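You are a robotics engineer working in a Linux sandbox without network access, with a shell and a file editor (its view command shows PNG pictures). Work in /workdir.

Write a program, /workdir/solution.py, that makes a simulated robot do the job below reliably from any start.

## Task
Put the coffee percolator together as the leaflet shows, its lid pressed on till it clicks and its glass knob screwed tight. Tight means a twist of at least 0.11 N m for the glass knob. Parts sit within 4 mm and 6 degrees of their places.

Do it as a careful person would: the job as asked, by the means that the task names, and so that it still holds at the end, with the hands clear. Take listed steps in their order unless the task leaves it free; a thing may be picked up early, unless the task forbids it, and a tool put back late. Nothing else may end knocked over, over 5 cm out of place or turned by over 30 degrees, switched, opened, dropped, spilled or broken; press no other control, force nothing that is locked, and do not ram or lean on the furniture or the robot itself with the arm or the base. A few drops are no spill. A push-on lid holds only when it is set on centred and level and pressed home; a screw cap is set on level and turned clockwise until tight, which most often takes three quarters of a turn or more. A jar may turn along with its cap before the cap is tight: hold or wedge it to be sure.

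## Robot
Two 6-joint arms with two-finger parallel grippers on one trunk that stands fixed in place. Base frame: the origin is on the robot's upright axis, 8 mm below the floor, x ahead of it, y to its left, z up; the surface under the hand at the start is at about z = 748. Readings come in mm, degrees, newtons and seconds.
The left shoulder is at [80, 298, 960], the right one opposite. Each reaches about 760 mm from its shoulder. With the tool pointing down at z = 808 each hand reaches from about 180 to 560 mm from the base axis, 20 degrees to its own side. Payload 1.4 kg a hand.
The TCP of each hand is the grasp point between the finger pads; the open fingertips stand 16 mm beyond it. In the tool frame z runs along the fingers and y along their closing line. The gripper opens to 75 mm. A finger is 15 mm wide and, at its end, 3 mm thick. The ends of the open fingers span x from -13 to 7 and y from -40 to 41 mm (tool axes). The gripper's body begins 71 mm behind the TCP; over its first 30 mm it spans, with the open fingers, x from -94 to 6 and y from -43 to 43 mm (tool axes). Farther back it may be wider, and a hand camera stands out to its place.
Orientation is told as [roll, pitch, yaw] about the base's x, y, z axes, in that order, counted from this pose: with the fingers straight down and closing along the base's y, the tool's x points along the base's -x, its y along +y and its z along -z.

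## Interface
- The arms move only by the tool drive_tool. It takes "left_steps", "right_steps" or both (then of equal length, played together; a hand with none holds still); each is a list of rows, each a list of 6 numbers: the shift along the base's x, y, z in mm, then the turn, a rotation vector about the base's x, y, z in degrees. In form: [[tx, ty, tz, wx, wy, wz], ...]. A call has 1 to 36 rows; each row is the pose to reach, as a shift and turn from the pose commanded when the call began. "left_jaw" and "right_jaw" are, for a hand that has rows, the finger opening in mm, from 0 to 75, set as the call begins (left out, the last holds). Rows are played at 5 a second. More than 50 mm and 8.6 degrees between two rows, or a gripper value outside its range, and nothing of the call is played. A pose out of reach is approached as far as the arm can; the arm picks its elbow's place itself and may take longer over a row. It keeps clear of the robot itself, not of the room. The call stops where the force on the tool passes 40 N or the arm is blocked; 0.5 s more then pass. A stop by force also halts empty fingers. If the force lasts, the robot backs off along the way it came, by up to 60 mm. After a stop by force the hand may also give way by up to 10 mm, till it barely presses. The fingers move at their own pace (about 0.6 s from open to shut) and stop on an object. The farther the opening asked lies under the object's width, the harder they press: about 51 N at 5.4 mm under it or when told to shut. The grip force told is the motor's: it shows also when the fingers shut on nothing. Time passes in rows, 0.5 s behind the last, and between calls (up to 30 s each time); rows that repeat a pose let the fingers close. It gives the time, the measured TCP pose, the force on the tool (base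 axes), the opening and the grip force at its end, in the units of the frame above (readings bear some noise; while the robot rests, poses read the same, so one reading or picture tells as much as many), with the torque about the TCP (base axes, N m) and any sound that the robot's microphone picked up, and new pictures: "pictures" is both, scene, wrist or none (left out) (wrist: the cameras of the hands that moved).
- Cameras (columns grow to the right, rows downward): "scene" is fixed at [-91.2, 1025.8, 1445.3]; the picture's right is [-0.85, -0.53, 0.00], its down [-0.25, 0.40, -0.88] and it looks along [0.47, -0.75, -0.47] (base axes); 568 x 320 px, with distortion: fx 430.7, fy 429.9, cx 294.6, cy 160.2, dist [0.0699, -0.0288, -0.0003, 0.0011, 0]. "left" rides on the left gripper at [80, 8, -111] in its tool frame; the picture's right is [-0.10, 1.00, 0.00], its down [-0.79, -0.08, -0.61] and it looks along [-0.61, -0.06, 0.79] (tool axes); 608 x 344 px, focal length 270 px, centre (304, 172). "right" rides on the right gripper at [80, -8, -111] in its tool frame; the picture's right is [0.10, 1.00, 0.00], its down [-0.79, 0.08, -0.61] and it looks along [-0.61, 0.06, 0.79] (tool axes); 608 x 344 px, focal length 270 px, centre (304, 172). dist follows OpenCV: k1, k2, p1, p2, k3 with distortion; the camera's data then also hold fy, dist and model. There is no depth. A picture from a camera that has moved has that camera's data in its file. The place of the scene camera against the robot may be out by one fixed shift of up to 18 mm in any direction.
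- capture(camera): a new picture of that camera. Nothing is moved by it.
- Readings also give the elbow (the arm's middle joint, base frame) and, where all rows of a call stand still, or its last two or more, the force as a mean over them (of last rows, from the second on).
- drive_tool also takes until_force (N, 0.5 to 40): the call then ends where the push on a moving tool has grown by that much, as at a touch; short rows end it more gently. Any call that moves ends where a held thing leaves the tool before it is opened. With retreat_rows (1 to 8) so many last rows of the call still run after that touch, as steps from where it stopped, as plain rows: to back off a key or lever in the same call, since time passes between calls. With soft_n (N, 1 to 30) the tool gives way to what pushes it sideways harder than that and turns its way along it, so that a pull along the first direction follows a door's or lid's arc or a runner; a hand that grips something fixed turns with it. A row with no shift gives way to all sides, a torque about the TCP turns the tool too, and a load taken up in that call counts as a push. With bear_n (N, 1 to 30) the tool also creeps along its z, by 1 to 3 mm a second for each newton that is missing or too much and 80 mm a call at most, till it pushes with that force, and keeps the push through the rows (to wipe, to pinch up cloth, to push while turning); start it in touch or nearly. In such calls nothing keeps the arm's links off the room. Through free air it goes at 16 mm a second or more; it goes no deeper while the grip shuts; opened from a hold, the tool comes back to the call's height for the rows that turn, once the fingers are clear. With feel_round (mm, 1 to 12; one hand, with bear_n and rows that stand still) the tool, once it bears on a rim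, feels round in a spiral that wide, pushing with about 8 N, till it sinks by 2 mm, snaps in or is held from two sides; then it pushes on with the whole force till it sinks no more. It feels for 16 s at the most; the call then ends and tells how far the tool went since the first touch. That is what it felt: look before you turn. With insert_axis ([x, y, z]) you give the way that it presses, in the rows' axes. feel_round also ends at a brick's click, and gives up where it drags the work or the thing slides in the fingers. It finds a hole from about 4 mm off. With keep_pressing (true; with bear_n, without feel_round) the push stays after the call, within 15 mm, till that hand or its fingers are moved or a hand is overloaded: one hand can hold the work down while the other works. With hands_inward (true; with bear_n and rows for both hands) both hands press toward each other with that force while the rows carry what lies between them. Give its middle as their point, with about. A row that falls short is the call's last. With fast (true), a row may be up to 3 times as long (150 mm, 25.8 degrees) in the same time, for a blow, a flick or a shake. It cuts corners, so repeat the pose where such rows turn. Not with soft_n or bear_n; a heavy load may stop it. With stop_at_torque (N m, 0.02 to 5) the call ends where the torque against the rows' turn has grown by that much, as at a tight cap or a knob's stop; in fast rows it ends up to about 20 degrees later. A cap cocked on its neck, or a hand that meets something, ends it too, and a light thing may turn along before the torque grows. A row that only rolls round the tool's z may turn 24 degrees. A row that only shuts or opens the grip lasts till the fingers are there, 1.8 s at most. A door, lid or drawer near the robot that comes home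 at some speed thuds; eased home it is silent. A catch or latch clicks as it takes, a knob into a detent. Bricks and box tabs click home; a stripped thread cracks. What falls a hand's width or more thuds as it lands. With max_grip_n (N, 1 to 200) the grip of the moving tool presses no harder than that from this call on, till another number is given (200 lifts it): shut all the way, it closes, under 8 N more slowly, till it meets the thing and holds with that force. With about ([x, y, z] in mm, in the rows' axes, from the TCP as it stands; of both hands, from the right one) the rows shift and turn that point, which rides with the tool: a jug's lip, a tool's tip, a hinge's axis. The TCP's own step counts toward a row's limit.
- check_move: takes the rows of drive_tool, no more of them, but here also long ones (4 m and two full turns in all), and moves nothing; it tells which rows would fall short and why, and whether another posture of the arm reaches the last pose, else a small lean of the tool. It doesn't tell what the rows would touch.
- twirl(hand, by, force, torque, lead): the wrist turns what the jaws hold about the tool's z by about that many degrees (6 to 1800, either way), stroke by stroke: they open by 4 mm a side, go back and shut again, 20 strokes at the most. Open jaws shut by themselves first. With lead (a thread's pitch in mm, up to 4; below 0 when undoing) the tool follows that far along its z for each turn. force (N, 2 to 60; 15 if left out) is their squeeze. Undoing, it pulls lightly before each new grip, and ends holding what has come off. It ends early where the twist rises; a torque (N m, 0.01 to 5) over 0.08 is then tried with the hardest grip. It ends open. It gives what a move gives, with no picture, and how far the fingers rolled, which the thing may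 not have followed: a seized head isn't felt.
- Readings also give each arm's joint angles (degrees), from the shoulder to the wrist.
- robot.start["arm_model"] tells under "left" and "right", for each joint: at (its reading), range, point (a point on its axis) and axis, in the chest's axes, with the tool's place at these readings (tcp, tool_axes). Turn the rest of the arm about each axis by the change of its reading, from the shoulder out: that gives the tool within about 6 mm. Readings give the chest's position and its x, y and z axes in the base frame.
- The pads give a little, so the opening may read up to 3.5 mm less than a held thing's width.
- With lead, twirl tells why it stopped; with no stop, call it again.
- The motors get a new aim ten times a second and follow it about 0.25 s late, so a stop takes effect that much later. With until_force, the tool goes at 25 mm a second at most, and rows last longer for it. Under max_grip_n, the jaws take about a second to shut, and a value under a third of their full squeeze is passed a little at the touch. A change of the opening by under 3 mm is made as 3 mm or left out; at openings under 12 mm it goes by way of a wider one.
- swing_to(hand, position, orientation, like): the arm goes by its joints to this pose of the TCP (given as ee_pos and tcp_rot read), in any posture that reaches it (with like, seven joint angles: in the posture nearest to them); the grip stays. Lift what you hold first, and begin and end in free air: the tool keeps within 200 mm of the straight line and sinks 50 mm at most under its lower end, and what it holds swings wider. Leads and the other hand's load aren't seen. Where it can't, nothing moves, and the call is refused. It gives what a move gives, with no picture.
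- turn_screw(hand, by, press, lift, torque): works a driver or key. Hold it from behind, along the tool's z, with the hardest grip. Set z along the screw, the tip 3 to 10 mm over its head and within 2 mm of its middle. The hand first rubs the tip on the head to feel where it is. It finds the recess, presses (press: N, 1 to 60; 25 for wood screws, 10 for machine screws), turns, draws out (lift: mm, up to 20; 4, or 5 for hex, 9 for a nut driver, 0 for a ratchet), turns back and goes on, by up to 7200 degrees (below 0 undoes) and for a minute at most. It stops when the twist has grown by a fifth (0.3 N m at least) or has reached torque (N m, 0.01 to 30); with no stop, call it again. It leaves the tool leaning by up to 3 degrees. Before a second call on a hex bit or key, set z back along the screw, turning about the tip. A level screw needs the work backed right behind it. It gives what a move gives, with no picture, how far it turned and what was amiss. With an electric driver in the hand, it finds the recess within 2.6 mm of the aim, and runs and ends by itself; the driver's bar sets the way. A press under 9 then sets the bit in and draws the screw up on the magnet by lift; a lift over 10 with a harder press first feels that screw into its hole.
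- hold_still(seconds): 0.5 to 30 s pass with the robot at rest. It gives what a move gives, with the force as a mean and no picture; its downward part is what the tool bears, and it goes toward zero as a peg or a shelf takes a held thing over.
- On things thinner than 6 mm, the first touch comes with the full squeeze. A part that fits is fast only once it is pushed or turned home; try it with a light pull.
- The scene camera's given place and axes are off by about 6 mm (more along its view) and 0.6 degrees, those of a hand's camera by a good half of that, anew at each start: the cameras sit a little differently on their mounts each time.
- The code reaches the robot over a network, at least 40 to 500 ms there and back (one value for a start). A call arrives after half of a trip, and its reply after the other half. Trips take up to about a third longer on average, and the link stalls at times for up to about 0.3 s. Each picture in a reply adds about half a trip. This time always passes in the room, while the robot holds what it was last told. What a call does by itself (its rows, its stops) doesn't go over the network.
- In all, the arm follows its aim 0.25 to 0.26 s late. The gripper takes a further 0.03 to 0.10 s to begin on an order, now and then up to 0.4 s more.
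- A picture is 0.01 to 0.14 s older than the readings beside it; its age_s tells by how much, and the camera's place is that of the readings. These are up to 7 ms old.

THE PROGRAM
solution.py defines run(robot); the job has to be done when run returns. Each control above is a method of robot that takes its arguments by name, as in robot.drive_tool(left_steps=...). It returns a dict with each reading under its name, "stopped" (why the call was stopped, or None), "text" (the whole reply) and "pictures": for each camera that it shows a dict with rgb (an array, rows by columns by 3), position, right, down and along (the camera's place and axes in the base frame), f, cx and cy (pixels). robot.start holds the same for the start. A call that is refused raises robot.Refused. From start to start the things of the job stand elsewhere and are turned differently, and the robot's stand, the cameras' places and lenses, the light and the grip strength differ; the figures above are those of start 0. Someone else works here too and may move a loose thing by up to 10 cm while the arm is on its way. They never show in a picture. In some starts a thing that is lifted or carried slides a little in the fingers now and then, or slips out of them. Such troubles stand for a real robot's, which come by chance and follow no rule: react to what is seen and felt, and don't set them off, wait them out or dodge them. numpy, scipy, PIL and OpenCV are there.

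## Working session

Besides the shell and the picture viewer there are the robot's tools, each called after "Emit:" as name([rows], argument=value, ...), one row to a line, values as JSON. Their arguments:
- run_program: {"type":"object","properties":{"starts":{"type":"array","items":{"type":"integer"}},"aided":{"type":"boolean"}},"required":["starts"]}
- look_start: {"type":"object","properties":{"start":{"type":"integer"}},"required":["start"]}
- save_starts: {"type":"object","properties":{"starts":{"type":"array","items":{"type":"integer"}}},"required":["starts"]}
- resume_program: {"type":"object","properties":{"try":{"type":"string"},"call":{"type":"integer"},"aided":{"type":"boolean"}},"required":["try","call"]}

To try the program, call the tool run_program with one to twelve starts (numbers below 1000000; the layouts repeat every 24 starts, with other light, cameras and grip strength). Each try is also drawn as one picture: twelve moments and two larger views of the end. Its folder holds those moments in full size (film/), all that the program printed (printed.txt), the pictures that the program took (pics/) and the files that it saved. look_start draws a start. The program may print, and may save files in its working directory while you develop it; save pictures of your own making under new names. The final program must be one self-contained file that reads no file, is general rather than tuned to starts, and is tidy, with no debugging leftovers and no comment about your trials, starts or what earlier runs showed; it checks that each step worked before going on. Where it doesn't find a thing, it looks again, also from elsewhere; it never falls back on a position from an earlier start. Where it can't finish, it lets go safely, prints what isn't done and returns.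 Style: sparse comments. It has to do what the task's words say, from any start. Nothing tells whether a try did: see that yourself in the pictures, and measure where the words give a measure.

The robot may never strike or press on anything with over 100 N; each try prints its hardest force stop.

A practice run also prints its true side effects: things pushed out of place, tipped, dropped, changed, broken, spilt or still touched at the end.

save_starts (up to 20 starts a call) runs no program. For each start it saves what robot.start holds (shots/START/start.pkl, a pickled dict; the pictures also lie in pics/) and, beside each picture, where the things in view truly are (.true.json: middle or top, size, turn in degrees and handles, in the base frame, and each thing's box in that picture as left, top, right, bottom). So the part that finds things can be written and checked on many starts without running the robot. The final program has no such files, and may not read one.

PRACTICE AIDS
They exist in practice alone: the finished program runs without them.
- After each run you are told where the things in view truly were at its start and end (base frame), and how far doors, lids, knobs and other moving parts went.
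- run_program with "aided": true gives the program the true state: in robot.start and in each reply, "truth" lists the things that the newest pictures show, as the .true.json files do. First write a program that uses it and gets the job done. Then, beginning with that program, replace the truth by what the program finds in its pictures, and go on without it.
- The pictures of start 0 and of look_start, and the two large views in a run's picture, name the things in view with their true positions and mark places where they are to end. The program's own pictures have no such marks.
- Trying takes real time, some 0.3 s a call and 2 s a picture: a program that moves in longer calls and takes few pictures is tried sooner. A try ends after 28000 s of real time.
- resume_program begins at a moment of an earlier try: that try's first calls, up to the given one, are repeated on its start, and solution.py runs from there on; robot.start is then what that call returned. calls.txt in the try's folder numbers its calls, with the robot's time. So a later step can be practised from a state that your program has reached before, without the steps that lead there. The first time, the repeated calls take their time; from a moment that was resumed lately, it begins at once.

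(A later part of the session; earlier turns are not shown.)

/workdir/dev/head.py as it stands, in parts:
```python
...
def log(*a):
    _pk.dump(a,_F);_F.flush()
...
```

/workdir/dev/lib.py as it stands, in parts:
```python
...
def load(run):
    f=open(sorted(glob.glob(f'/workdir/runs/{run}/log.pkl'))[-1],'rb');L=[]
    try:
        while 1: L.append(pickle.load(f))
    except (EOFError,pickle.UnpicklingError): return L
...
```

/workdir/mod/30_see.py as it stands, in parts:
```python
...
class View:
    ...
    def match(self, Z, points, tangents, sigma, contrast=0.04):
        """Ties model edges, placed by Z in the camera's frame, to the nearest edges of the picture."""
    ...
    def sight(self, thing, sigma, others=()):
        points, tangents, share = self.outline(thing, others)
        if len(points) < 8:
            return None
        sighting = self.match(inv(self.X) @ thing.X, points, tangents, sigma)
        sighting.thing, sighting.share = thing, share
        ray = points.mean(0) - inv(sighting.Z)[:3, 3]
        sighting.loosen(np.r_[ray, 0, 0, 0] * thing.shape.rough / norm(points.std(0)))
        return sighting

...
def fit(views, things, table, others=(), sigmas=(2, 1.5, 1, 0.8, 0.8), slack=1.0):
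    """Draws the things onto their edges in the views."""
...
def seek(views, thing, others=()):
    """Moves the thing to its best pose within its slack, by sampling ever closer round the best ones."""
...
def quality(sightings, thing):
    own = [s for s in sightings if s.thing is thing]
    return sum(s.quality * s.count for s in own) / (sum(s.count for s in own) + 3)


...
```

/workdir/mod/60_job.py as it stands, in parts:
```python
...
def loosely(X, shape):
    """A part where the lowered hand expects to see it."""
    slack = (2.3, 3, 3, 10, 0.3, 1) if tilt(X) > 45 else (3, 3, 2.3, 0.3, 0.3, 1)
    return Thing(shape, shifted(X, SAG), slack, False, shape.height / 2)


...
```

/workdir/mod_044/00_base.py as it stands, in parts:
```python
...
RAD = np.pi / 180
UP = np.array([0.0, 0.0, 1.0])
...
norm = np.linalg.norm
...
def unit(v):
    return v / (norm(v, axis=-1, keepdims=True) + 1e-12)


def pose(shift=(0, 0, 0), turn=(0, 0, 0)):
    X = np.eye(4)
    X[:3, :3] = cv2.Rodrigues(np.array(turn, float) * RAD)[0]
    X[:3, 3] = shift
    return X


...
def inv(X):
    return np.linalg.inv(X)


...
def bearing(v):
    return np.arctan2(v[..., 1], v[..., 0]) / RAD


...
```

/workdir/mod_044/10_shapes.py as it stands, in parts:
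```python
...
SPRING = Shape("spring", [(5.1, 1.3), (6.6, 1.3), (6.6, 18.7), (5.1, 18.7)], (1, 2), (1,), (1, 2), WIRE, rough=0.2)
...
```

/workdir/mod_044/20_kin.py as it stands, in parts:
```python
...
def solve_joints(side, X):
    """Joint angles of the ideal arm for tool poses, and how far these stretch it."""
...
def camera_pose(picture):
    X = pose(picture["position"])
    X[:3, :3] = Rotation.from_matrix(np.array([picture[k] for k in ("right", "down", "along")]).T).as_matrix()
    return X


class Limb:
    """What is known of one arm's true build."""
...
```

```bash
cd /workdir && python3 - <<'E'
from dev.ed import sub
sub('30','''        sighting = self.match(inv(self.X) @ thing.X, points, tangents, sigma)
''','''        sighting = self.match(inv(self.X) @ thing.X, points, tangents, min(sigma, 1) if thing.shape is SPRING else sigma)
''')
E
cat > dev/a.py <<'E'
from dev.sp import *
U=[]
for n,(run,v,t) in enumerate(ds('pick')):
    if t['tilt']<45 and n%3: continue
    c=np.array(t['centre']);foot=np.r_[c[:2],v.table]
    up=loosely(pose(foot),SPRING);su=seek([v],up);q=quality(fit([v],[up],v.table,slack=.7),up)
    on_side=pose((-10,0,7),(0,90,0))
    L=[loosely(pose(foot,a*UP)@on_side,SPRING) for a in range(0,180,30)]
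    sl,b=max(((seek([v],x),x) for x in L),key=first);ql=quality(fit([v],[b],v.table,slack=.7),b)
    d=norm(v.X[:3,3]-c);el=-np.arcsin(unit(c-v.X[:3,3])[2])/RAD
    if t['tilt']>45: print(n,run,'d %.0f el %.0f up %.2f q%.2f ly %.2f q%.2f'%(d,el,su,q,sl,ql),'axis %.0f true %.0f view %.0f'%(bearing(b.X[:3,2])%180,(t['yaw']+90)%180,bearing(c-v.X[:3,3])))
    else:
        U.append((su,q,sl-su))
        if sl>su or q<.45: print('  U',n,run,'d %.0f el %.0f up %.2f q%.2f ly %.2f'%(d,el,su,q,sl))
print(np.percentile(U,[0,10,50,90,100],axis=0))
E
time python3 -m dev.a
```

```text
87 038_start4 d 204 el 35 up 0.42 q0.49 ly 0.61 q0.75 axis 37 true 38 view 13
88 038_start4 d 204 el 35 up 0.41 q0.45 ly 0.59 q0.74 axis 33 true 38 view 13
89 038_start4 d 205 el 34 up 0.44 q0.47 ly 0.62 q0.74 axis 38 true 38 view 13
90 038_start4 d 156 el 26 up 0.36 q0.42 ly 0.59 q0.63 axis 37 true 38 view 15
103 039_start4 d 204 el 34 up 0.44 q0.50 ly 0.62 q0.73 axis 37 true 38 view 13
104 039_start4 d 197 el 80 up 0.56 q0.56 ly 0.59 q0.71 axis 37 true 38 view 68
105 039_start4 d 153 el 71 up 0.48 q0.60 ly 0.54 q0.63 axis 38 true 38 view 75
106 039_start4 d 201 el 34 up 0.65 q0.79 ly 0.56 q0.74 axis 22 true 150 view 19
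107 039_start4 d 151 el 26 up 0.63 q0.80 ly 0.52 q0.71 axis 23 true 150 view 20
122 040_start59 d 197 el 33 up 0.23 q0.31 ly 0.55 q0.72 axis 101 true 101 view 37
123 040_start59 d 193 el 86 up 0.46 q0.59 ly 0.54 q0.69 axis 100 true 101 view -47
124 040_start59 d 146 el 77 up 0.56 q0.56 ly 0.60 q0.66 axis 99 true 101 view -82
  U 129 046_start241 d 191 el 44 up 0.62 q0.76 ly 0.63
140 046_start254 d 198 el 39 up 0.42 q0.51 ly 0.41 q0.57 axis 43 true 47 view 51
141 046_start254 d 152 el 31 up 0.42 q0.29 ly 0.46 q0.58 axis 50 true 47 view 54
142 046_start254 d 198 el 39 up 0.43 q0.41 ly 0.47 q0.56 axis 45 true 47 view 51
  U 147 046_start261 d 197 el 18 up 0.46 q0.59 ly 0.47
[[ 0.39  0.49 -0.28]
 [ 0.47  0.54 -0.2 ]
 [ 0.56  0.71 -0.08]
 [ 0.64  0.76 -0.03]
 [ 0.68  0.82  0.01]]
real	0m24.072s
user	0m22.354s
sys	0m1.588s
```

```bash
cd /workdir; cat > dev/a.py <<'E'
from dev.lib import *
R=[]
for d in sorted(glob.glob('runs/04[06]_start*/log.pkl')):
    run=d.split('/')[1];q={}
    for l in load(run):
        if l[0]=='view':
            for h in('left','right'): q[h]=l[2][h+'_joint angles'][3]-90
        if l[0]=='move': q[l[1]]=l[5][2]
        if l[0]=='tap':
            R.append((q[l[1]],l[4].min(),abs(l[4]-abs(l[2])).max(),int(run[9:]),l[2][2]));q[l[1]]+=l[4][2]*np.sign(l[2][2])
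R=np.array(R)
for a,b in((-70,-61),(-61,-58),(-58,-55),(-55,-50),(-50,-40),(-40,-20),(-20,90)):
    m=(R[:,0]>=a)&(R[:,0]<b);print(a,b,m.sum(),'wrong',(R[m,1]<-.3).sum(),np.unique(R[m&(R[:,1]<-.3),3]),'err',np.percentile(R[m,2],[50,90]))
E
python3 -m dev.a; python3 - <<'E'
import json,glob,numpy as np
from dev.lib import *
st=pickle.load(open('/workdir/shots/3/start.pkl','rb'));A=Limb('right',st)
for f in sorted(glob.glob('/workdir/runs/044_start243/pics/*_right.json'))[28:52]:
    j=json.load(open(f));j=j.get('camera',j)
    q,s=solve_joints(-1,camera_pose(j)@inv(A.told_mount));print(f[-14:-11],q.round(0),round(s),end=' | ')
E
```

```text
-70 -61 34 wrong 13 [254.] err [1.71 3.12]
-61 -58 26 wrong 3 [59.] err [0.55 2.51]
-58 -55 3 wrong 0 [] err [0.62 1.18]
-55 -50 51 wrong 1 [255.] err [0.35 1.  ]
-50 -40 227 wrong 2 [ 59. 260.] err [0.3  0.84]
-40 -20 623 wrong 2 [23. 59.] err [0.2  0.52]
-20 90 732 wrong 0 [] err [0.18 0.39]
204 [ 22.  -0.  14. -45. -11. -22.] 365 | 208 [ 22.  -0.  14. -45. -11. -22.] 365 | 211 [ 22.  -0.  14. -45. -11. -22.] 365 | 215 [ 22.  -0.  14. -45. -11. -22.] 365 | 220 [ 22.  -0.  14. -45. -11. -22.] 365 | 223 [ 22.  -0.  14. -45. -11. -22.] 365 | 233 [ 33.  41. -35. -34.   2.   1.] 484 | 237 [  6.  53. -15. -79.  11.  11.] 445 | 240 [  4.  66. -32. -76.   9.  10.] 478 | 244 [ 33.  24.  -2. -65.   2.   1.] 412 | 247 [ 34.  25.   1. -69.   2.   1.] 403 | 251 [ 33.  26.   1. -69.   2.   1.] 402 | 259 [ 33.  40. -33. -35.   1.   1.] 480 | 276 [ 33.  40. -33. -35.   2.   1.] 480 | 286 [ 33.  40. -32. -36.   1.   1.] 478 | 290 [ 33.  40. -29. -39.   1.   0.] 473 | 293 [ 33.  42. -29. -39.   1.   0.] 473 | 302 [ 33.  40. -34. -34.   2.   1.] 481 | 322 [ 33.  40. -33. -34.   2.   1.] 481 | 332 [ 33.  40. -32. -36.   1.   1.] 479 | 340 [ 33.  40. -28.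 -40.   1.   1.] 471 | 343 [ 33.  41. -28. -40.   1.   1.] 471 | 346 [ 33.  40. -28. -40.   1.   1.] 471 | 358 [ 33.  40. -28. -40.   1.   2.] 471 | 
```

```bash
cd /workdir; ls; wc -l mod/*
```

```text
L
__pycache__
a.txt
b.txt
bias.pkl
build.sh
cal1.py
cal2.py
cal3.py
cal4.py
cal5.py
dev
ds
final.sh
final_044.py
fing.py
geo.py
held.pkl
kin.py
mod
mod_029
mod_031
mod_039
mod_040
mod_043
mod_044
mont.py
mount.pkl
pics
plot.py
res.pkl
resume.txt
runs
shots
show.py
solution.py
springs.pkl
src
start0
t.py
tab.py
  115 mod/00_base.py
  138 mod/10_shapes.py
  132 mod/20_kin.py
  157 mod/25_arm.py
  382 mod/30_see.py
  145 mod/40_scene.py
  309 mod/50_plan.py
  313 mod/60_job.py
  351 mod/70_assemble.py
 2042 total
```

```bash
cd /workdir; cat mod/00_base.py mod/10_shapes.py mod/20_kin.py
```

```text
"""Assembles the coffee percolator with two arms, guided by the hand cameras.

Lengths are in mm, angles in degrees, poses are 4x4 matrices in the base frame.
"""
from contextlib import suppress
from dataclasses import dataclass, field, replace
from functools import cached_property, lru_cache
from itertools import product
from operator import itemgetter

import cv2
import numpy as np
from scipy.spatial import cKDTree
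from scipy.spatial.transform import Rotation

RAD = np.pi / 180
UP = np.array([0.0, 0.0, 1.0])
DOWNWARD = np.diag([-1.0, 1.0, -1.0, 1.0])
norm = np.linalg.norm
first = itemgetter(0)


class Setback(Exception):
    """A step did not work out."""


class Fallen(Setback):
    """A part turned out to lie on its side."""


# ---------------------------------------------------------------- geometry

def unit(v):
    return v / (norm(v, axis=-1, keepdims=True) + 1e-12)


def pose(shift=(0, 0, 0), turn=(0, 0, 0)):
    X = np.eye(4)
    X[:3, :3] = cv2.Rodrigues(np.array(turn, float) * RAD)[0]
    X[:3, 3] = shift
    return X


def motion(step):
    return pose(step[:3], step[3:])


def twist(X):
    return np.r_[X[:3, 3], Rotation.from_matrix(X[:3, :3]).as_rotvec(degrees=True)]


def inv(X):
    return np.linalg.inv(X)


def apply(X, points):
    return np.asarray(points) @ X[:3, :3].T + X[:3, 3]


def shifted(X, shift):
    return pose(shift) @ X


def skew(v):
    return np.array([[0, -v[2], v[1]], [v[2], 0, -v[0]], [-v[1], v[0], 0]])


def carry(source, target):
    """Maps a small motion given in one frame to the same motion in another."""
    X = inv(target) @ source
    M = np.zeros((6, 6))
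    M[:3, :3] = M[3:, 3:] = X[:3, :3]
    M[:3, 3:] = skew(X[:3, 3]) @ X[:3, :3] * RAD
    return M


def tool_pose(place, heading, pitch):
    return pose(place, (0, 0, heading)) @ pose(turn=(0, -pitch, 0)) @ DOWNWARD


def bearing(v):
    return np.arctan2(v[..., 1], v[..., 0]) / RAD


def direction(angle):
    angle = np.asarray(angle) * RAD
    return np.stack([np.cos(angle), np.sin(angle), 0 * angle], -1)


def tilt(X):
    return np.arccos(np.clip(X[2, 2], -1, 1)) / RAD


def distance(A, B):
    return max(norm(B[:3, 3] - A[:3, 3]), 5 * norm(twist(B @ inv(A))[3:]))


def deviation(A, B, point):
    return np.r_[apply(A, point) - apply(B, point), twist(A @ inv(B))[3:]]


def between(A, B, share):
    X = pose(turn=twist(B @ inv(A))[3:] * share) @ A
    X[:3, 3] = A[:3, 3] + (B[:3, 3] - A[:3, 3]) * share
    return X


def grid(*axes):
    return np.stack(np.meshgrid(*axes, indexing="ij"), -1).reshape(-1, len(axes)).astype(float)


def span(reach, step):
    return np.arange(-reach, reach + step / 2, step)


# ---------------------------------------------------------------- the parts

BLUE, GOLD, RED, GREY, WIRE, TABLE = range(8, 14)
POT_HEIGHT = 150.0


@dataclass(eq=False)
class Shape:
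    """A solid of revolution. Rims, walls, faces and brows (rims seen only in outline) index its (r, z) profile."""
    name: str
    profile: np.ndarray
    rims: tuple
    walls: tuple
    faces: tuple
    colour: int
    brows: tuple = ()
    rough: float = 0.05

    def __post_init__(self):
        self.profile = np.array(self.profile, float)
        self.radius, self.height = self.profile.max(0)

    def hides(self, points, eye):
        length = norm(eye - points, axis=1, keepdims=True)
        ray = (eye - points) / length
        r, z = self.profile.T
        dr, dz = (np.roll(self.profile, -1, 0) - self.profile).T
        dz = np.where(abs(dz) < 1e-3, 1e-3, dz)
        r0, r1 = r + dr / dz * (points[:, 2:] - z), dr / dz * ray[:, 2:]
        a = (ray[:, :2] ** 2).sum(1, keepdims=True) - r1 * r1
        b = (points[:, :2] * ray[:, :2]).sum(1, keepdims=True) - r0 * r1
        c = (points[:, :2] ** 2).sum(1, keepdims=True) - r0 * r0
        disc = b * b - a * c
        hidden = np.zeros(len(points), bool)
        for sign in (-1, 1):
            t = (-b + sign * np.sqrt(np.maximum(disc, 0))) / (a + 1e-12)
            s = (points[:, 2:] + t * ray[:, 2:] - z) / dz
            hidden |= ((disc > 0) & (t > 0.5) & (t < length) & (s >= 0) & (s <= 1)).any(1)
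        return hidden

    def edges(self, eye, step):
        """Points and tangents of the edges that are seen from the eye."""
        points, tangents = [], []
        for i in self.rims + self.brows:
            r, z = self.profile[i]
            n = int(np.clip(2 * np.pi * r / step, 8, 160))
            angle = bearing(eye) + (np.arange(n) + 0.5) * 360 / n
            if i in self.brows:
                slopes = np.diff(self.profile[i - 1:i + 2], axis=0)
                facing = [dz * (direction(angle) @ eye - r) > dr * (eye[2] - z) for dr, dz in slopes]
                angle = angle[facing[0] != facing[1]]
            points.append(r * direction(angle) + z * UP)
            tangents.append(direction(angle + 90))
        away = norm(eye[:2]) + 1e-6
        for i in self.walls:
            (r, z), (dr, dz) = self.profile[i], self.profile[i + 1] - self.profile[i]
            cosine = (r + dr / dz * (eye[2] - z)) / away
            if abs(cosine) < 1:
                n = int(np.clip(np.hypot(dr, dz) * away / norm(eye) / step, 1, 40))
                s = (np.arange(n)[:, None] + 0.5) / n
                for sign in (-1, 1):
                    out = direction(bearing(eye) + sign * np.arccos(cosine) / RAD)
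                    points.append((r + s * dr) * out + (z + s * dz) * UP)
                    tangents.append(np.tile(unit(dr * out + dz * UP), (n, 1)))
        points, tangents = np.vstack(points), np.vstack(tangents)
        seen = ~self.hides(points, eye)
        return points[seen], tangents[seen]

    @cached_property
    def skin(self):
        spots = [self.profile[i] * (1 - s) + self.profile[i + 1] * s for i in self.faces for s in (0.3, 0.7)]
        return np.vstack([r * direction(np.arange(0, 360, 30) + 15 * k) + z * UP for k, (r, z) in enumerate(spots)])

    @cached_property
    def hull(self):
        return np.vstack([r * direction(np.arange(0, 360, 20)) + z * UP for r, z in self.profile])

    @lru_cache(maxsize=4000)
    def pattern(self, away, above):
        """Edges, coloured spots and surrounding table as seen from a camera at (away, 0, above)."""
        eye = np.array([away, 0.0, above])
        around = (self.radius + 8) * direction(np.arange(0, 360, 24))
        step = np.clip(self.radius / 5, 2, 10)
        return *self.edges(eye, step), self.skin[~self.hides(self.skin, eye)], around[~self.hides(around, eye)]


POT = Shape("pot", [(0, 0), (55, 0), (55, 146.7), (56, 146.7), (56, 150), (52.4, 150), (52.4, 90), (52.4, 3), (0, 3)],
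            (1, 3, 4, 5), (1,), (1, 5), BLUE)
STEM = Shape("stem", [(0, 0), (34, 1), (22, 8), (3.9, 12), (3.9, 63), (7.2, 63), (7.2, 66), (3.9, 66), (3.9, 154.5),
                      (2, 157), (0, 157)], (1, 5, 6, 9), (3, 7, 8), (1, 2), GREY)
SPRING = Shape("spring", [(5.1, 1.3), (6.6, 1.3), (6.6, 18.7), (5.1, 18.7)], (1, 2), (1,), (1, 2), WIRE, rough=0.2)
BASKET = Shape("basket", [(4.5, 0), (44.5, 0), (44.5, 40), (43.1, 40), (43.1, 2), (7.3, 2), (7.3, 39.5), (4.5, 39.5)],
               (1, 2, 3, 6, 7), (1, 5), (3, 4), GREY)
FILTER = Shape("filter", [(8, 0), (38, 0), (38, 30.3), (39.5, 30.3), (39.5, 33), (36.5, 33), (36.5, 2), (10.8, 2),
                          (10.8, 33), (8, 33)], (1, 3, 4, 5, 7, 8), (1, 7), (1, 5, 6), GOLD)
PLATE = Shape("plate", [(4.3, 0), (45.3, 0), (45.3, 3), (10.7, 3), (10.7, 14), (4.3, 14)], (1, 2, 3, 4, 5), (3,), (2,), GREY)
LID = Shape("lid", [(51.5, 0), (51.5, 8), (56.3, 8), (56.3, 10.2), (22, 20.5), (13, 20.5), (13, 36), (11, 38),
                    (8.7, 38.2), (8.7, 18)], (0, 3, 7, 8), (5,), (3,), BLUE)
CLOSED_POT = Shape("pot", [*POT.profile[:5], *(LID.profile[2:] + (0, 142)), (0, 160)], (1, 3, 6, 10, 11), (1, 8), (1, 6), BLUE)
RING = Shape("seal ring", [(14.1, 0), (20.3, 0), (20.3, 8), (14.1, 8)], (0, 1, 2, 3), (1,), (1, 2), RED)
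KNOB = Shape("knob", [(0, 0), (20.4, 0.6), (20.5, 13.3), (19.6, 14), (19.4, 22.5), (16.5, 27.5), (9, 30.5), (0, 31)],
             (1, 2), (1, 3, 4, 5), (3, 4, 5), GREY, (4, 5, 6))
PARTS = (STEM, SPRING, BASKET, FILTER, PLATE, LID, RING, KNOB)


@dataclass(eq=False)
class Thing:
    """A part at a pose, with the pose expected of it and how far it may lie from that."""
    shape: Shape
    X: np.ndarray
    slack: tuple = (60, 60, 0.2, 0.1, 0.1, 1)
    on_table: bool = True
    pivot: float = 0.0

    def __post_init__(self):
        self.expected = self.X.copy()

    @property
    def spread(self):
        return carry(pose(self.pivot * UP), np.eye(4)) * self.slack

    @property
    def foot(self):
        return self.X[:3, 3]

    @property
    def middle(self):
        return apply(self.X, self.shape.height / 2 * UP)

    @property
    def fallen(self):
        return tilt(self.X) > 45

    @property
    def top(self):
        return apply(self.X, self.shape.height * UP)


# ---------------------------------------------------------------- the arms' build

JOINT_POINTS = np.array([(60, 0, 919.1), (80, 0, 960), (80, 0, 1224), (325, 0, 1284), (325, 0, 1210), (325, 0, 1210)])
JOINT_AXES = np.array([(0, 0, 1), (0, 1, 0), (0, 1, 0), (0, 1, 0), (-1, 0, 0), (0, 0, -1)], float)
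LINKS = [pose(step) for step in np.diff(np.vstack([JOINT_POINTS, (281, 0, 1043.7)]), axis=0)]
UPPER_ARM, FOREARM, FULL_STRETCH = 264.0, np.hypot(245, 60), 511.0
TRUNK_FRONT, TRUNK_TOP = 195.0, 1000.0
JOINT_LOW = np.array([-120, -60, -60, -140, -80, -112])
JOINT_HIGH = np.array([120, 112, 70, -5, 80, 112])
OVERRUN = 2.8

# A finger in the tool frame, y counted from its pad.
FINGER_EDGE = np.array([(6, 20.64, -45), (6, 14.4, -30), (6, 10.19, -20), (6, 6.18, -10), (6, 4.5, 0), (6, 1.83, 15),
                        (6, 0.67, 16), (6, -0.78, 16), (-5, -0.66, 16), (-13, -0.81, 7), (-27, -0.4, -11),
                        (-42, 0.68, -28)]) - (-0.8, 0, 3.2)
FINGER_PIECES = (np.vstack([FINGER_EDGE[3:11], (-27, 4, -14)]),
                 np.array([(6.8, -0.7, -13), (6.8, 6.2, -13), (-27, -0.4, -14), (-27, 4, -14), (6.8, 28, -59),
                           (6.8, 0, -71), (6.8, 20, -71), (-55, 0, -43), (-55, 14, -58), (-55, 0, -71)]),
                 np.array([(-55, 0, -43), (-95, 0, -54), (-95, 6, -54), (-55, 14, -58), (-55, 14, -71), (-95, 0, -71),
                           (-55, 0, -71), (-95, 6, -71)]))
HAND_PIECES = (grid((-94, 6), (-44, 44), (-101, -70)), grid((-80, -8), (-36, 36), (-200, -101)))
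CAMERA_PIECES = (np.array([(x, y, z) for x, z in ((104, -121), (88, -101), (68, -117), (84, -137)) for y in (-21, 21)]),
                 grid((-8, 80), (-14, 14), (-140, -120)))


def hand_pieces(opening):
    return [(piece + (0, opening / 2, 0)) * (1, sign, 1) for piece in FINGER_PIECES for sign in (-1, 1)] + list(HAND_PIECES)


def chain(side, q, errors=None):
    """The frames of the six joints and of the tool, each with a small error of its own if given."""
    if errors is not None:
        q, errors = q + joint_shift(q, errors[:3]), np.r_[0, 0, 0, errors[3:]]
    X = pose(JOINT_POINTS[0] + (0, 300 * side, 0))
    frames = []
    for i in range(7):
        if errors is not None:
            X = X @ motion(errors[6 * i:6 * i + 6])
        frames.append(X)
        if i < 6:
            X = X @ pose(turn=JOINT_AXES[i] * q[i]) @ LINKS[i]
        if i == 5:
            X = X @ DOWNWARD
    return frames


def joint_shift(q, shift):
    """The turns by which the joints shift the tool. They are limited, so the shift fades as the arm stretches."""
    frames = np.array(chain(0, q))
    axes = np.einsum("nij,nj->ni", frames[:6, :3, :3], JOINT_AXES)
    J = np.c_[np.cross(axes, frames[6, :3, 3] - frames[:6, :3, 3]) * RAD, axes]
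    turn = np.linalg.solve(J @ J.T + 1e-6 * np.eye(6), J[:, :3] @ shift)
    return turn / max(abs(turn).max() / 10, 1)


def corner(a, b, opposite):
    return np.arccos(np.clip((a * a + b * b - opposite ** 2) / (2 * a * b), -1, 1))


def solve_joints(side, X):
    """Joint angles of the ideal arm for tool poses, and how far these stretch it."""
    wrist = X[..., :3, 3] - 44 * X[..., :3, 0] - 166.3 * X[..., :3, 2] - (60, 300 * side, 960)
    q1 = bearing(wrist)
    R = X[..., :3, :3] @ DOWNWARD[:3, :3]
    out, across = (np.einsum("...i,...ij->...j", direction(q1 + turn), R) for turn in (0, 90))
    lean = np.arctan2(out[..., 2], R[..., 2, 2])
    q5 = np.arcsin(np.clip(across[..., 2], -1, 1))
    q6 = -np.arctan2(across[..., 0], across[..., 1])
    r, z = norm(wrist[..., :2], axis=-1) - 20 + 74 * np.sin(lean), wrist[..., 2] + 74 * np.cos(lean)
    stretch = np.hypot(r, z)
    q2 = np.arctan2(r, z) - corner(stretch, UPPER_ARM, FOREARM)
    q3 = np.pi - corner(UPPER_ARM, FOREARM, stretch) - np.arctan2(245, 60)
    return np.stack([q1 * RAD, q2, q3, lean - q2 - q3, q5, q6], -1) / RAD, stretch


def link_error_weights():
    """Inverse covariance of the link errors. Most lies in the wrist, and leaves the TCP right at one posture."""
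    sigma = np.tile([0.6, 0.6, 0.6, 0.3, 0.2, 0.2], (7, 1))
    sigma[3, 4], sigma[4, 3], sigma[5, 5], sigma[6, 1], sigma[0, 4] = 2.5, 1.5, 2.0, 2.5, 0.4
    frames = chain(0, [0, 26, 4, -30, 0, 0])
    spread = np.eye(42)
    for i in (3, 4, 5):
        spread[:3, 6 * i + 3:6 * i + 6] = -carry(frames[i], pose(frames[6][:3, 3]))[:3, 3:]
    spread *= sigma.ravel()
    return inv(spread @ spread.T)


LINK_ERROR_WEIGHTS = link_error_weights()


def camera_pose(picture):
    X = pose(picture["position"])
    X[:3, :3] = Rotation.from_matrix(np.array([picture[k] for k in ("right", "down", "along")]).T).as_matrix()
    return X


class Limb:
    """What is known of one arm's true build."""

    def __init__(self, name, start):
        self.name = name
        self.side = 1 if name == "left" else -1
        self.root = np.array([60.0, 300.0 * self.side, 0.0])
        self.errors = np.zeros(42)
        self.mount = self.told_mount = inv(self.read_pose(start)) @ camera_pose(start["pictures"][name])
        self.table_tint = None

    def read_pose(self, reply):
        X = pose(reply[self.name + "_ee_pos"])
        X[:3, :3] = Rotation.from_euler("xyz", reply[self.name + "_tcp_rot"], degrees=True).as_matrix()
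        return X @ DOWNWARD

    def read_joints(self, reply):
        return solve_joints(self.side, self.read_pose(reply))[0]

    def tool_at(self, q):
        return chain(self.side, q, self.errors)[6]

    def joints_for(self, X):
        """The joint readings at which the tool truly is at X, or None."""
        ideal = X
        for _ in range(16):
            q, stretch = solve_joints(self.side, ideal)
            reached = self.tool_at(q)
            if distance(reached, X) < 0.05:
                break
            ideal = X @ inv(reached) @ chain(self.side, q)[6]
        if stretch > 170 and (q > JOINT_LOW - OVERRUN).all() and (q < JOINT_HIGH + OVERRUN).all():
            return q
        return None
```

```bash
cd /workdir; cat mod/25_arm.py
```

```text
# ---------------------------------------------------------------- moving

# How far an aim must lead each joint to overcome its friction, turning backward and forward.
FRICTION = np.array([(0.4, 1.8, 1.3, 1.15, 0.95, 0.8), (0.4, 1.45, 0.6, 1.2, 0.95, 0.7)])
STIFFNESS = np.array([80, 80, 80, 11, 10, 10]) * 1000 * RAD
TAP_FLOOR = np.array([(0.8, 2.6, 1.6, 2.0, 1.7, 1.3), (0.8, 2.1, 0.9, 1.8, 1.7, 1.3)])
TAP_SCATTER = np.array([0.1, 0.1, 0.25, 0.08, 0.06, 0.1])
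TAP_GAIN = 0.5
JOINTS = np.arange(6)


class Body:
    """The robot, with its newest readings."""

    def __init__(self, robot):
        self.robot, self.reply = robot, robot.start
        self.heard = ""

    def call(self, control, **arguments):
        try:
            reply = getattr(self.robot, control)(**arguments)
        except self.robot.Refused as refusal:
            raise Setback(f"a move was refused ({refusal})") from refusal
        self.reply = {**self.reply, **reply}
        self.heard += str(reply.get("heard", ""))
        called(control, reply)  # DEV
        return self.reply


class Arm(Limb):
    def __init__(self, name, body):
        super().__init__(name, body.reply)
        self.body = body
        self.aim, self.adrift = self.read_pose(body.reply), True
        self.friction, self.tap_floor = FRICTION.copy(), TAP_FLOOR.copy()

    @property
    def q(self):
        return self.read_joints(self.body.reply)

    @property
    def tool(self):
        return self.tool_at(self.q)

    @property
    def opening(self):
        return self.body.reply[self.name + "_opening"]

    @property
    def torque(self):
        return self.body.reply[self.name + "_wrist_torque"][2]

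    def levers(self, q, point):
        """The motion of a point that rides with the tool, for a degree of each joint."""
        tool = self.tool_at(q)
        return np.array([deviation(self.tool_at(q + turn), tool, point) for turn in np.eye(6) / 10]).T * 10

    def lead_for(self, q, point, wrench):
        """How far the aims must lead the joints for the tool to exert this force (N) and torque (N mm)."""
        levers = self.levers(q, point) / [[RAD], [RAD], [RAD], [1], [1], [1]]
        return levers[:len(wrench)].T @ wrench / STIFFNESS

    def loading(self, q):
        """The shoulder's friction grows as the arm reaches out."""
        frames = chain(0, np.r_[0, q[1:]])
        return np.where(JOINTS == 1, (frames[5][0, 3] + frames[6][0, 3] - 80) / 880, 1)

    def rest(self):
        """Makes the present pose the commanded one, if that is not known."""
        if self.adrift:
            reply = self.body.reply
            self.aim = self.read_pose(reply)
            with suppress(Setback):
                self.body.call("swing_to", hand=self.name, position=reply[self.name + "_ee_pos"],
                               orientation=reply[self.name + "_tcp_rot"], like=reply[self.name + "_joint angles"])
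                self.adrift = False

    def play(self, aims, jaw=None, **options):
        if jaw is not None:
            options[self.name + "_jaw"] = float(np.clip(jaw, 0, 75))
        for k in range(0, len(aims), 36):
            self.rest()
            poses = [chain(self.side, q.clip(JOINT_LOW - OVERRUN, JOINT_HIGH + OVERRUN))[6] for q in aims[k:k + 36]]
            rows = [[*(X[:3, 3] - self.aim[:3, 3]), *twist(X @ inv(self.aim))[3:]] for X in poses]
            unsure, self.adrift = self.adrift, True
            reply = self.body.call("drive_tool", fast=True, **{self.name + "_steps": rows}, **options)
            self.aim, self.adrift = poses[-1], unsure or bool(reply["stopped"]) or "approached as far" in reply["text"]
            if reply["stopped"]:
                raise Setback(reply["stopped"])

    def led(self, track):
        """Aims that make the joints run through the track in spite of their friction, and their last directions."""
        steps = np.diff(np.vstack([self.q, track]), axis=0)
        way = np.tanh(steps / (abs(steps).max(1, keepdims=True) + 1e-6) / 0.03)
        lead = way * np.where(way > 0, self.friction[1], self.friction[0]) * [self.loading(q) for q in track]
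        return list(track + lead), way[-1] * (abs(steps[-3:].sum(0)) > 0.8)

    def follow(self, track, jaw=None, push=None, free=True, **options):
        aims, way = self.led(track)
        aims += [aims[-1], aims[-1], track[-1]]
        if push is not None:
            aims = [q + self.lead_for(q, *push) for q in aims]
        self.play(aims, jaw, **options)
        if distance(self.tool, self.tool_at(track[-1])) > 40:
            self.adrift = True
            raise Setback("a pose was not reached")
        if free and push is None and not self.adrift:
            log('move', self.name, track, way, self.friction.copy(), self.q)  # DEV
            self.friction[(way > 0).astype(int), JOINTS] += 0.25 * ((track[-1] - self.q) * way).clip(-0.6, 0.6)

    def track(self, goals, step):
        """Joint readings along straight lines through the goals."""
        track, start = [], self.tool
        for goal in goals:
            turn = norm(twist(goal @ inv(start))[3:])
            count = int(max(norm(goal[:3, 3] - start[:3, 3]), 6 * turn) / step) + 1
            shares = np.r_[np.arange(1, count), count - 0.3, count] / count
            track += [self.joints_for(between(start, goal, share)) for share in shares]
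            start = goal
        if track[-1] is None:
            raise Setback("a pose is out of reach")
        return np.array([q for q in track if q is not None])

    def move(self, *goals, step=40, **options):
        self.follow(self.track(goals, step), **options)

    def nudge(self, goal, point, allowed, push=None):
        """Taps the fewest and finest joints until the point is where it would be with the tool at the goal."""
        allowed = np.array(allowed, float)
        self.tap_floor += 0.2 * (TAP_FLOOR - self.tap_floor)
        for _ in range(12):
            q, error = self.q, deviation(goal, self.tool, point) / allowed
            if abs(error).max() < 1:
                return True
            levers = self.levers(q, point) / allowed[:, None]
            plans = []
            for used in list(product((0, 1), repeat=6))[1:]:
                turn = np.linalg.solve((levers * used).T @ (levers * used) + 0.02 * np.eye(6), (levers * used).T @ error)
                left = abs(levers @ turn - error)
                scatter = norm(levers * used * (TAP_SCATTER + 0.2 * abs(turn)))
                plans.append((scatter + norm(left) ** 2 + 30 * max(left.max() - 0.75, 0), turn))
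            turn = min(plans, key=first)[1]
            turn *= min(1, 1.8 / abs(turn).max())
            way, floors = np.sign(turn), ((turn > 0).astype(int), JOINTS)
            base = q if push is None else q + self.lead_for(q, *push)
            self.play([base + way * self.tap_floor[floors] * self.loading(q) + turn / TAP_GAIN, base + turn])
            went = (self.q - q) * way
            log('tap', self.name, turn, self.tap_floor[floors].copy(), went, error * allowed)  # DEV
            self.tap_floor[floors] += abs(way) * np.where(went < 0.06, 0.25, (abs(turn) - went).clip(-0.3, 0.3))
            self.tap_floor = np.minimum(self.tap_floor, TAP_FLOOR + 1.3)
        return False

    def grip(self, opening, force=200):
        self.rest()
        self.play([solve_joints(self.side, self.aim)[0]] * 3, opening, max_grip_n=force)
```

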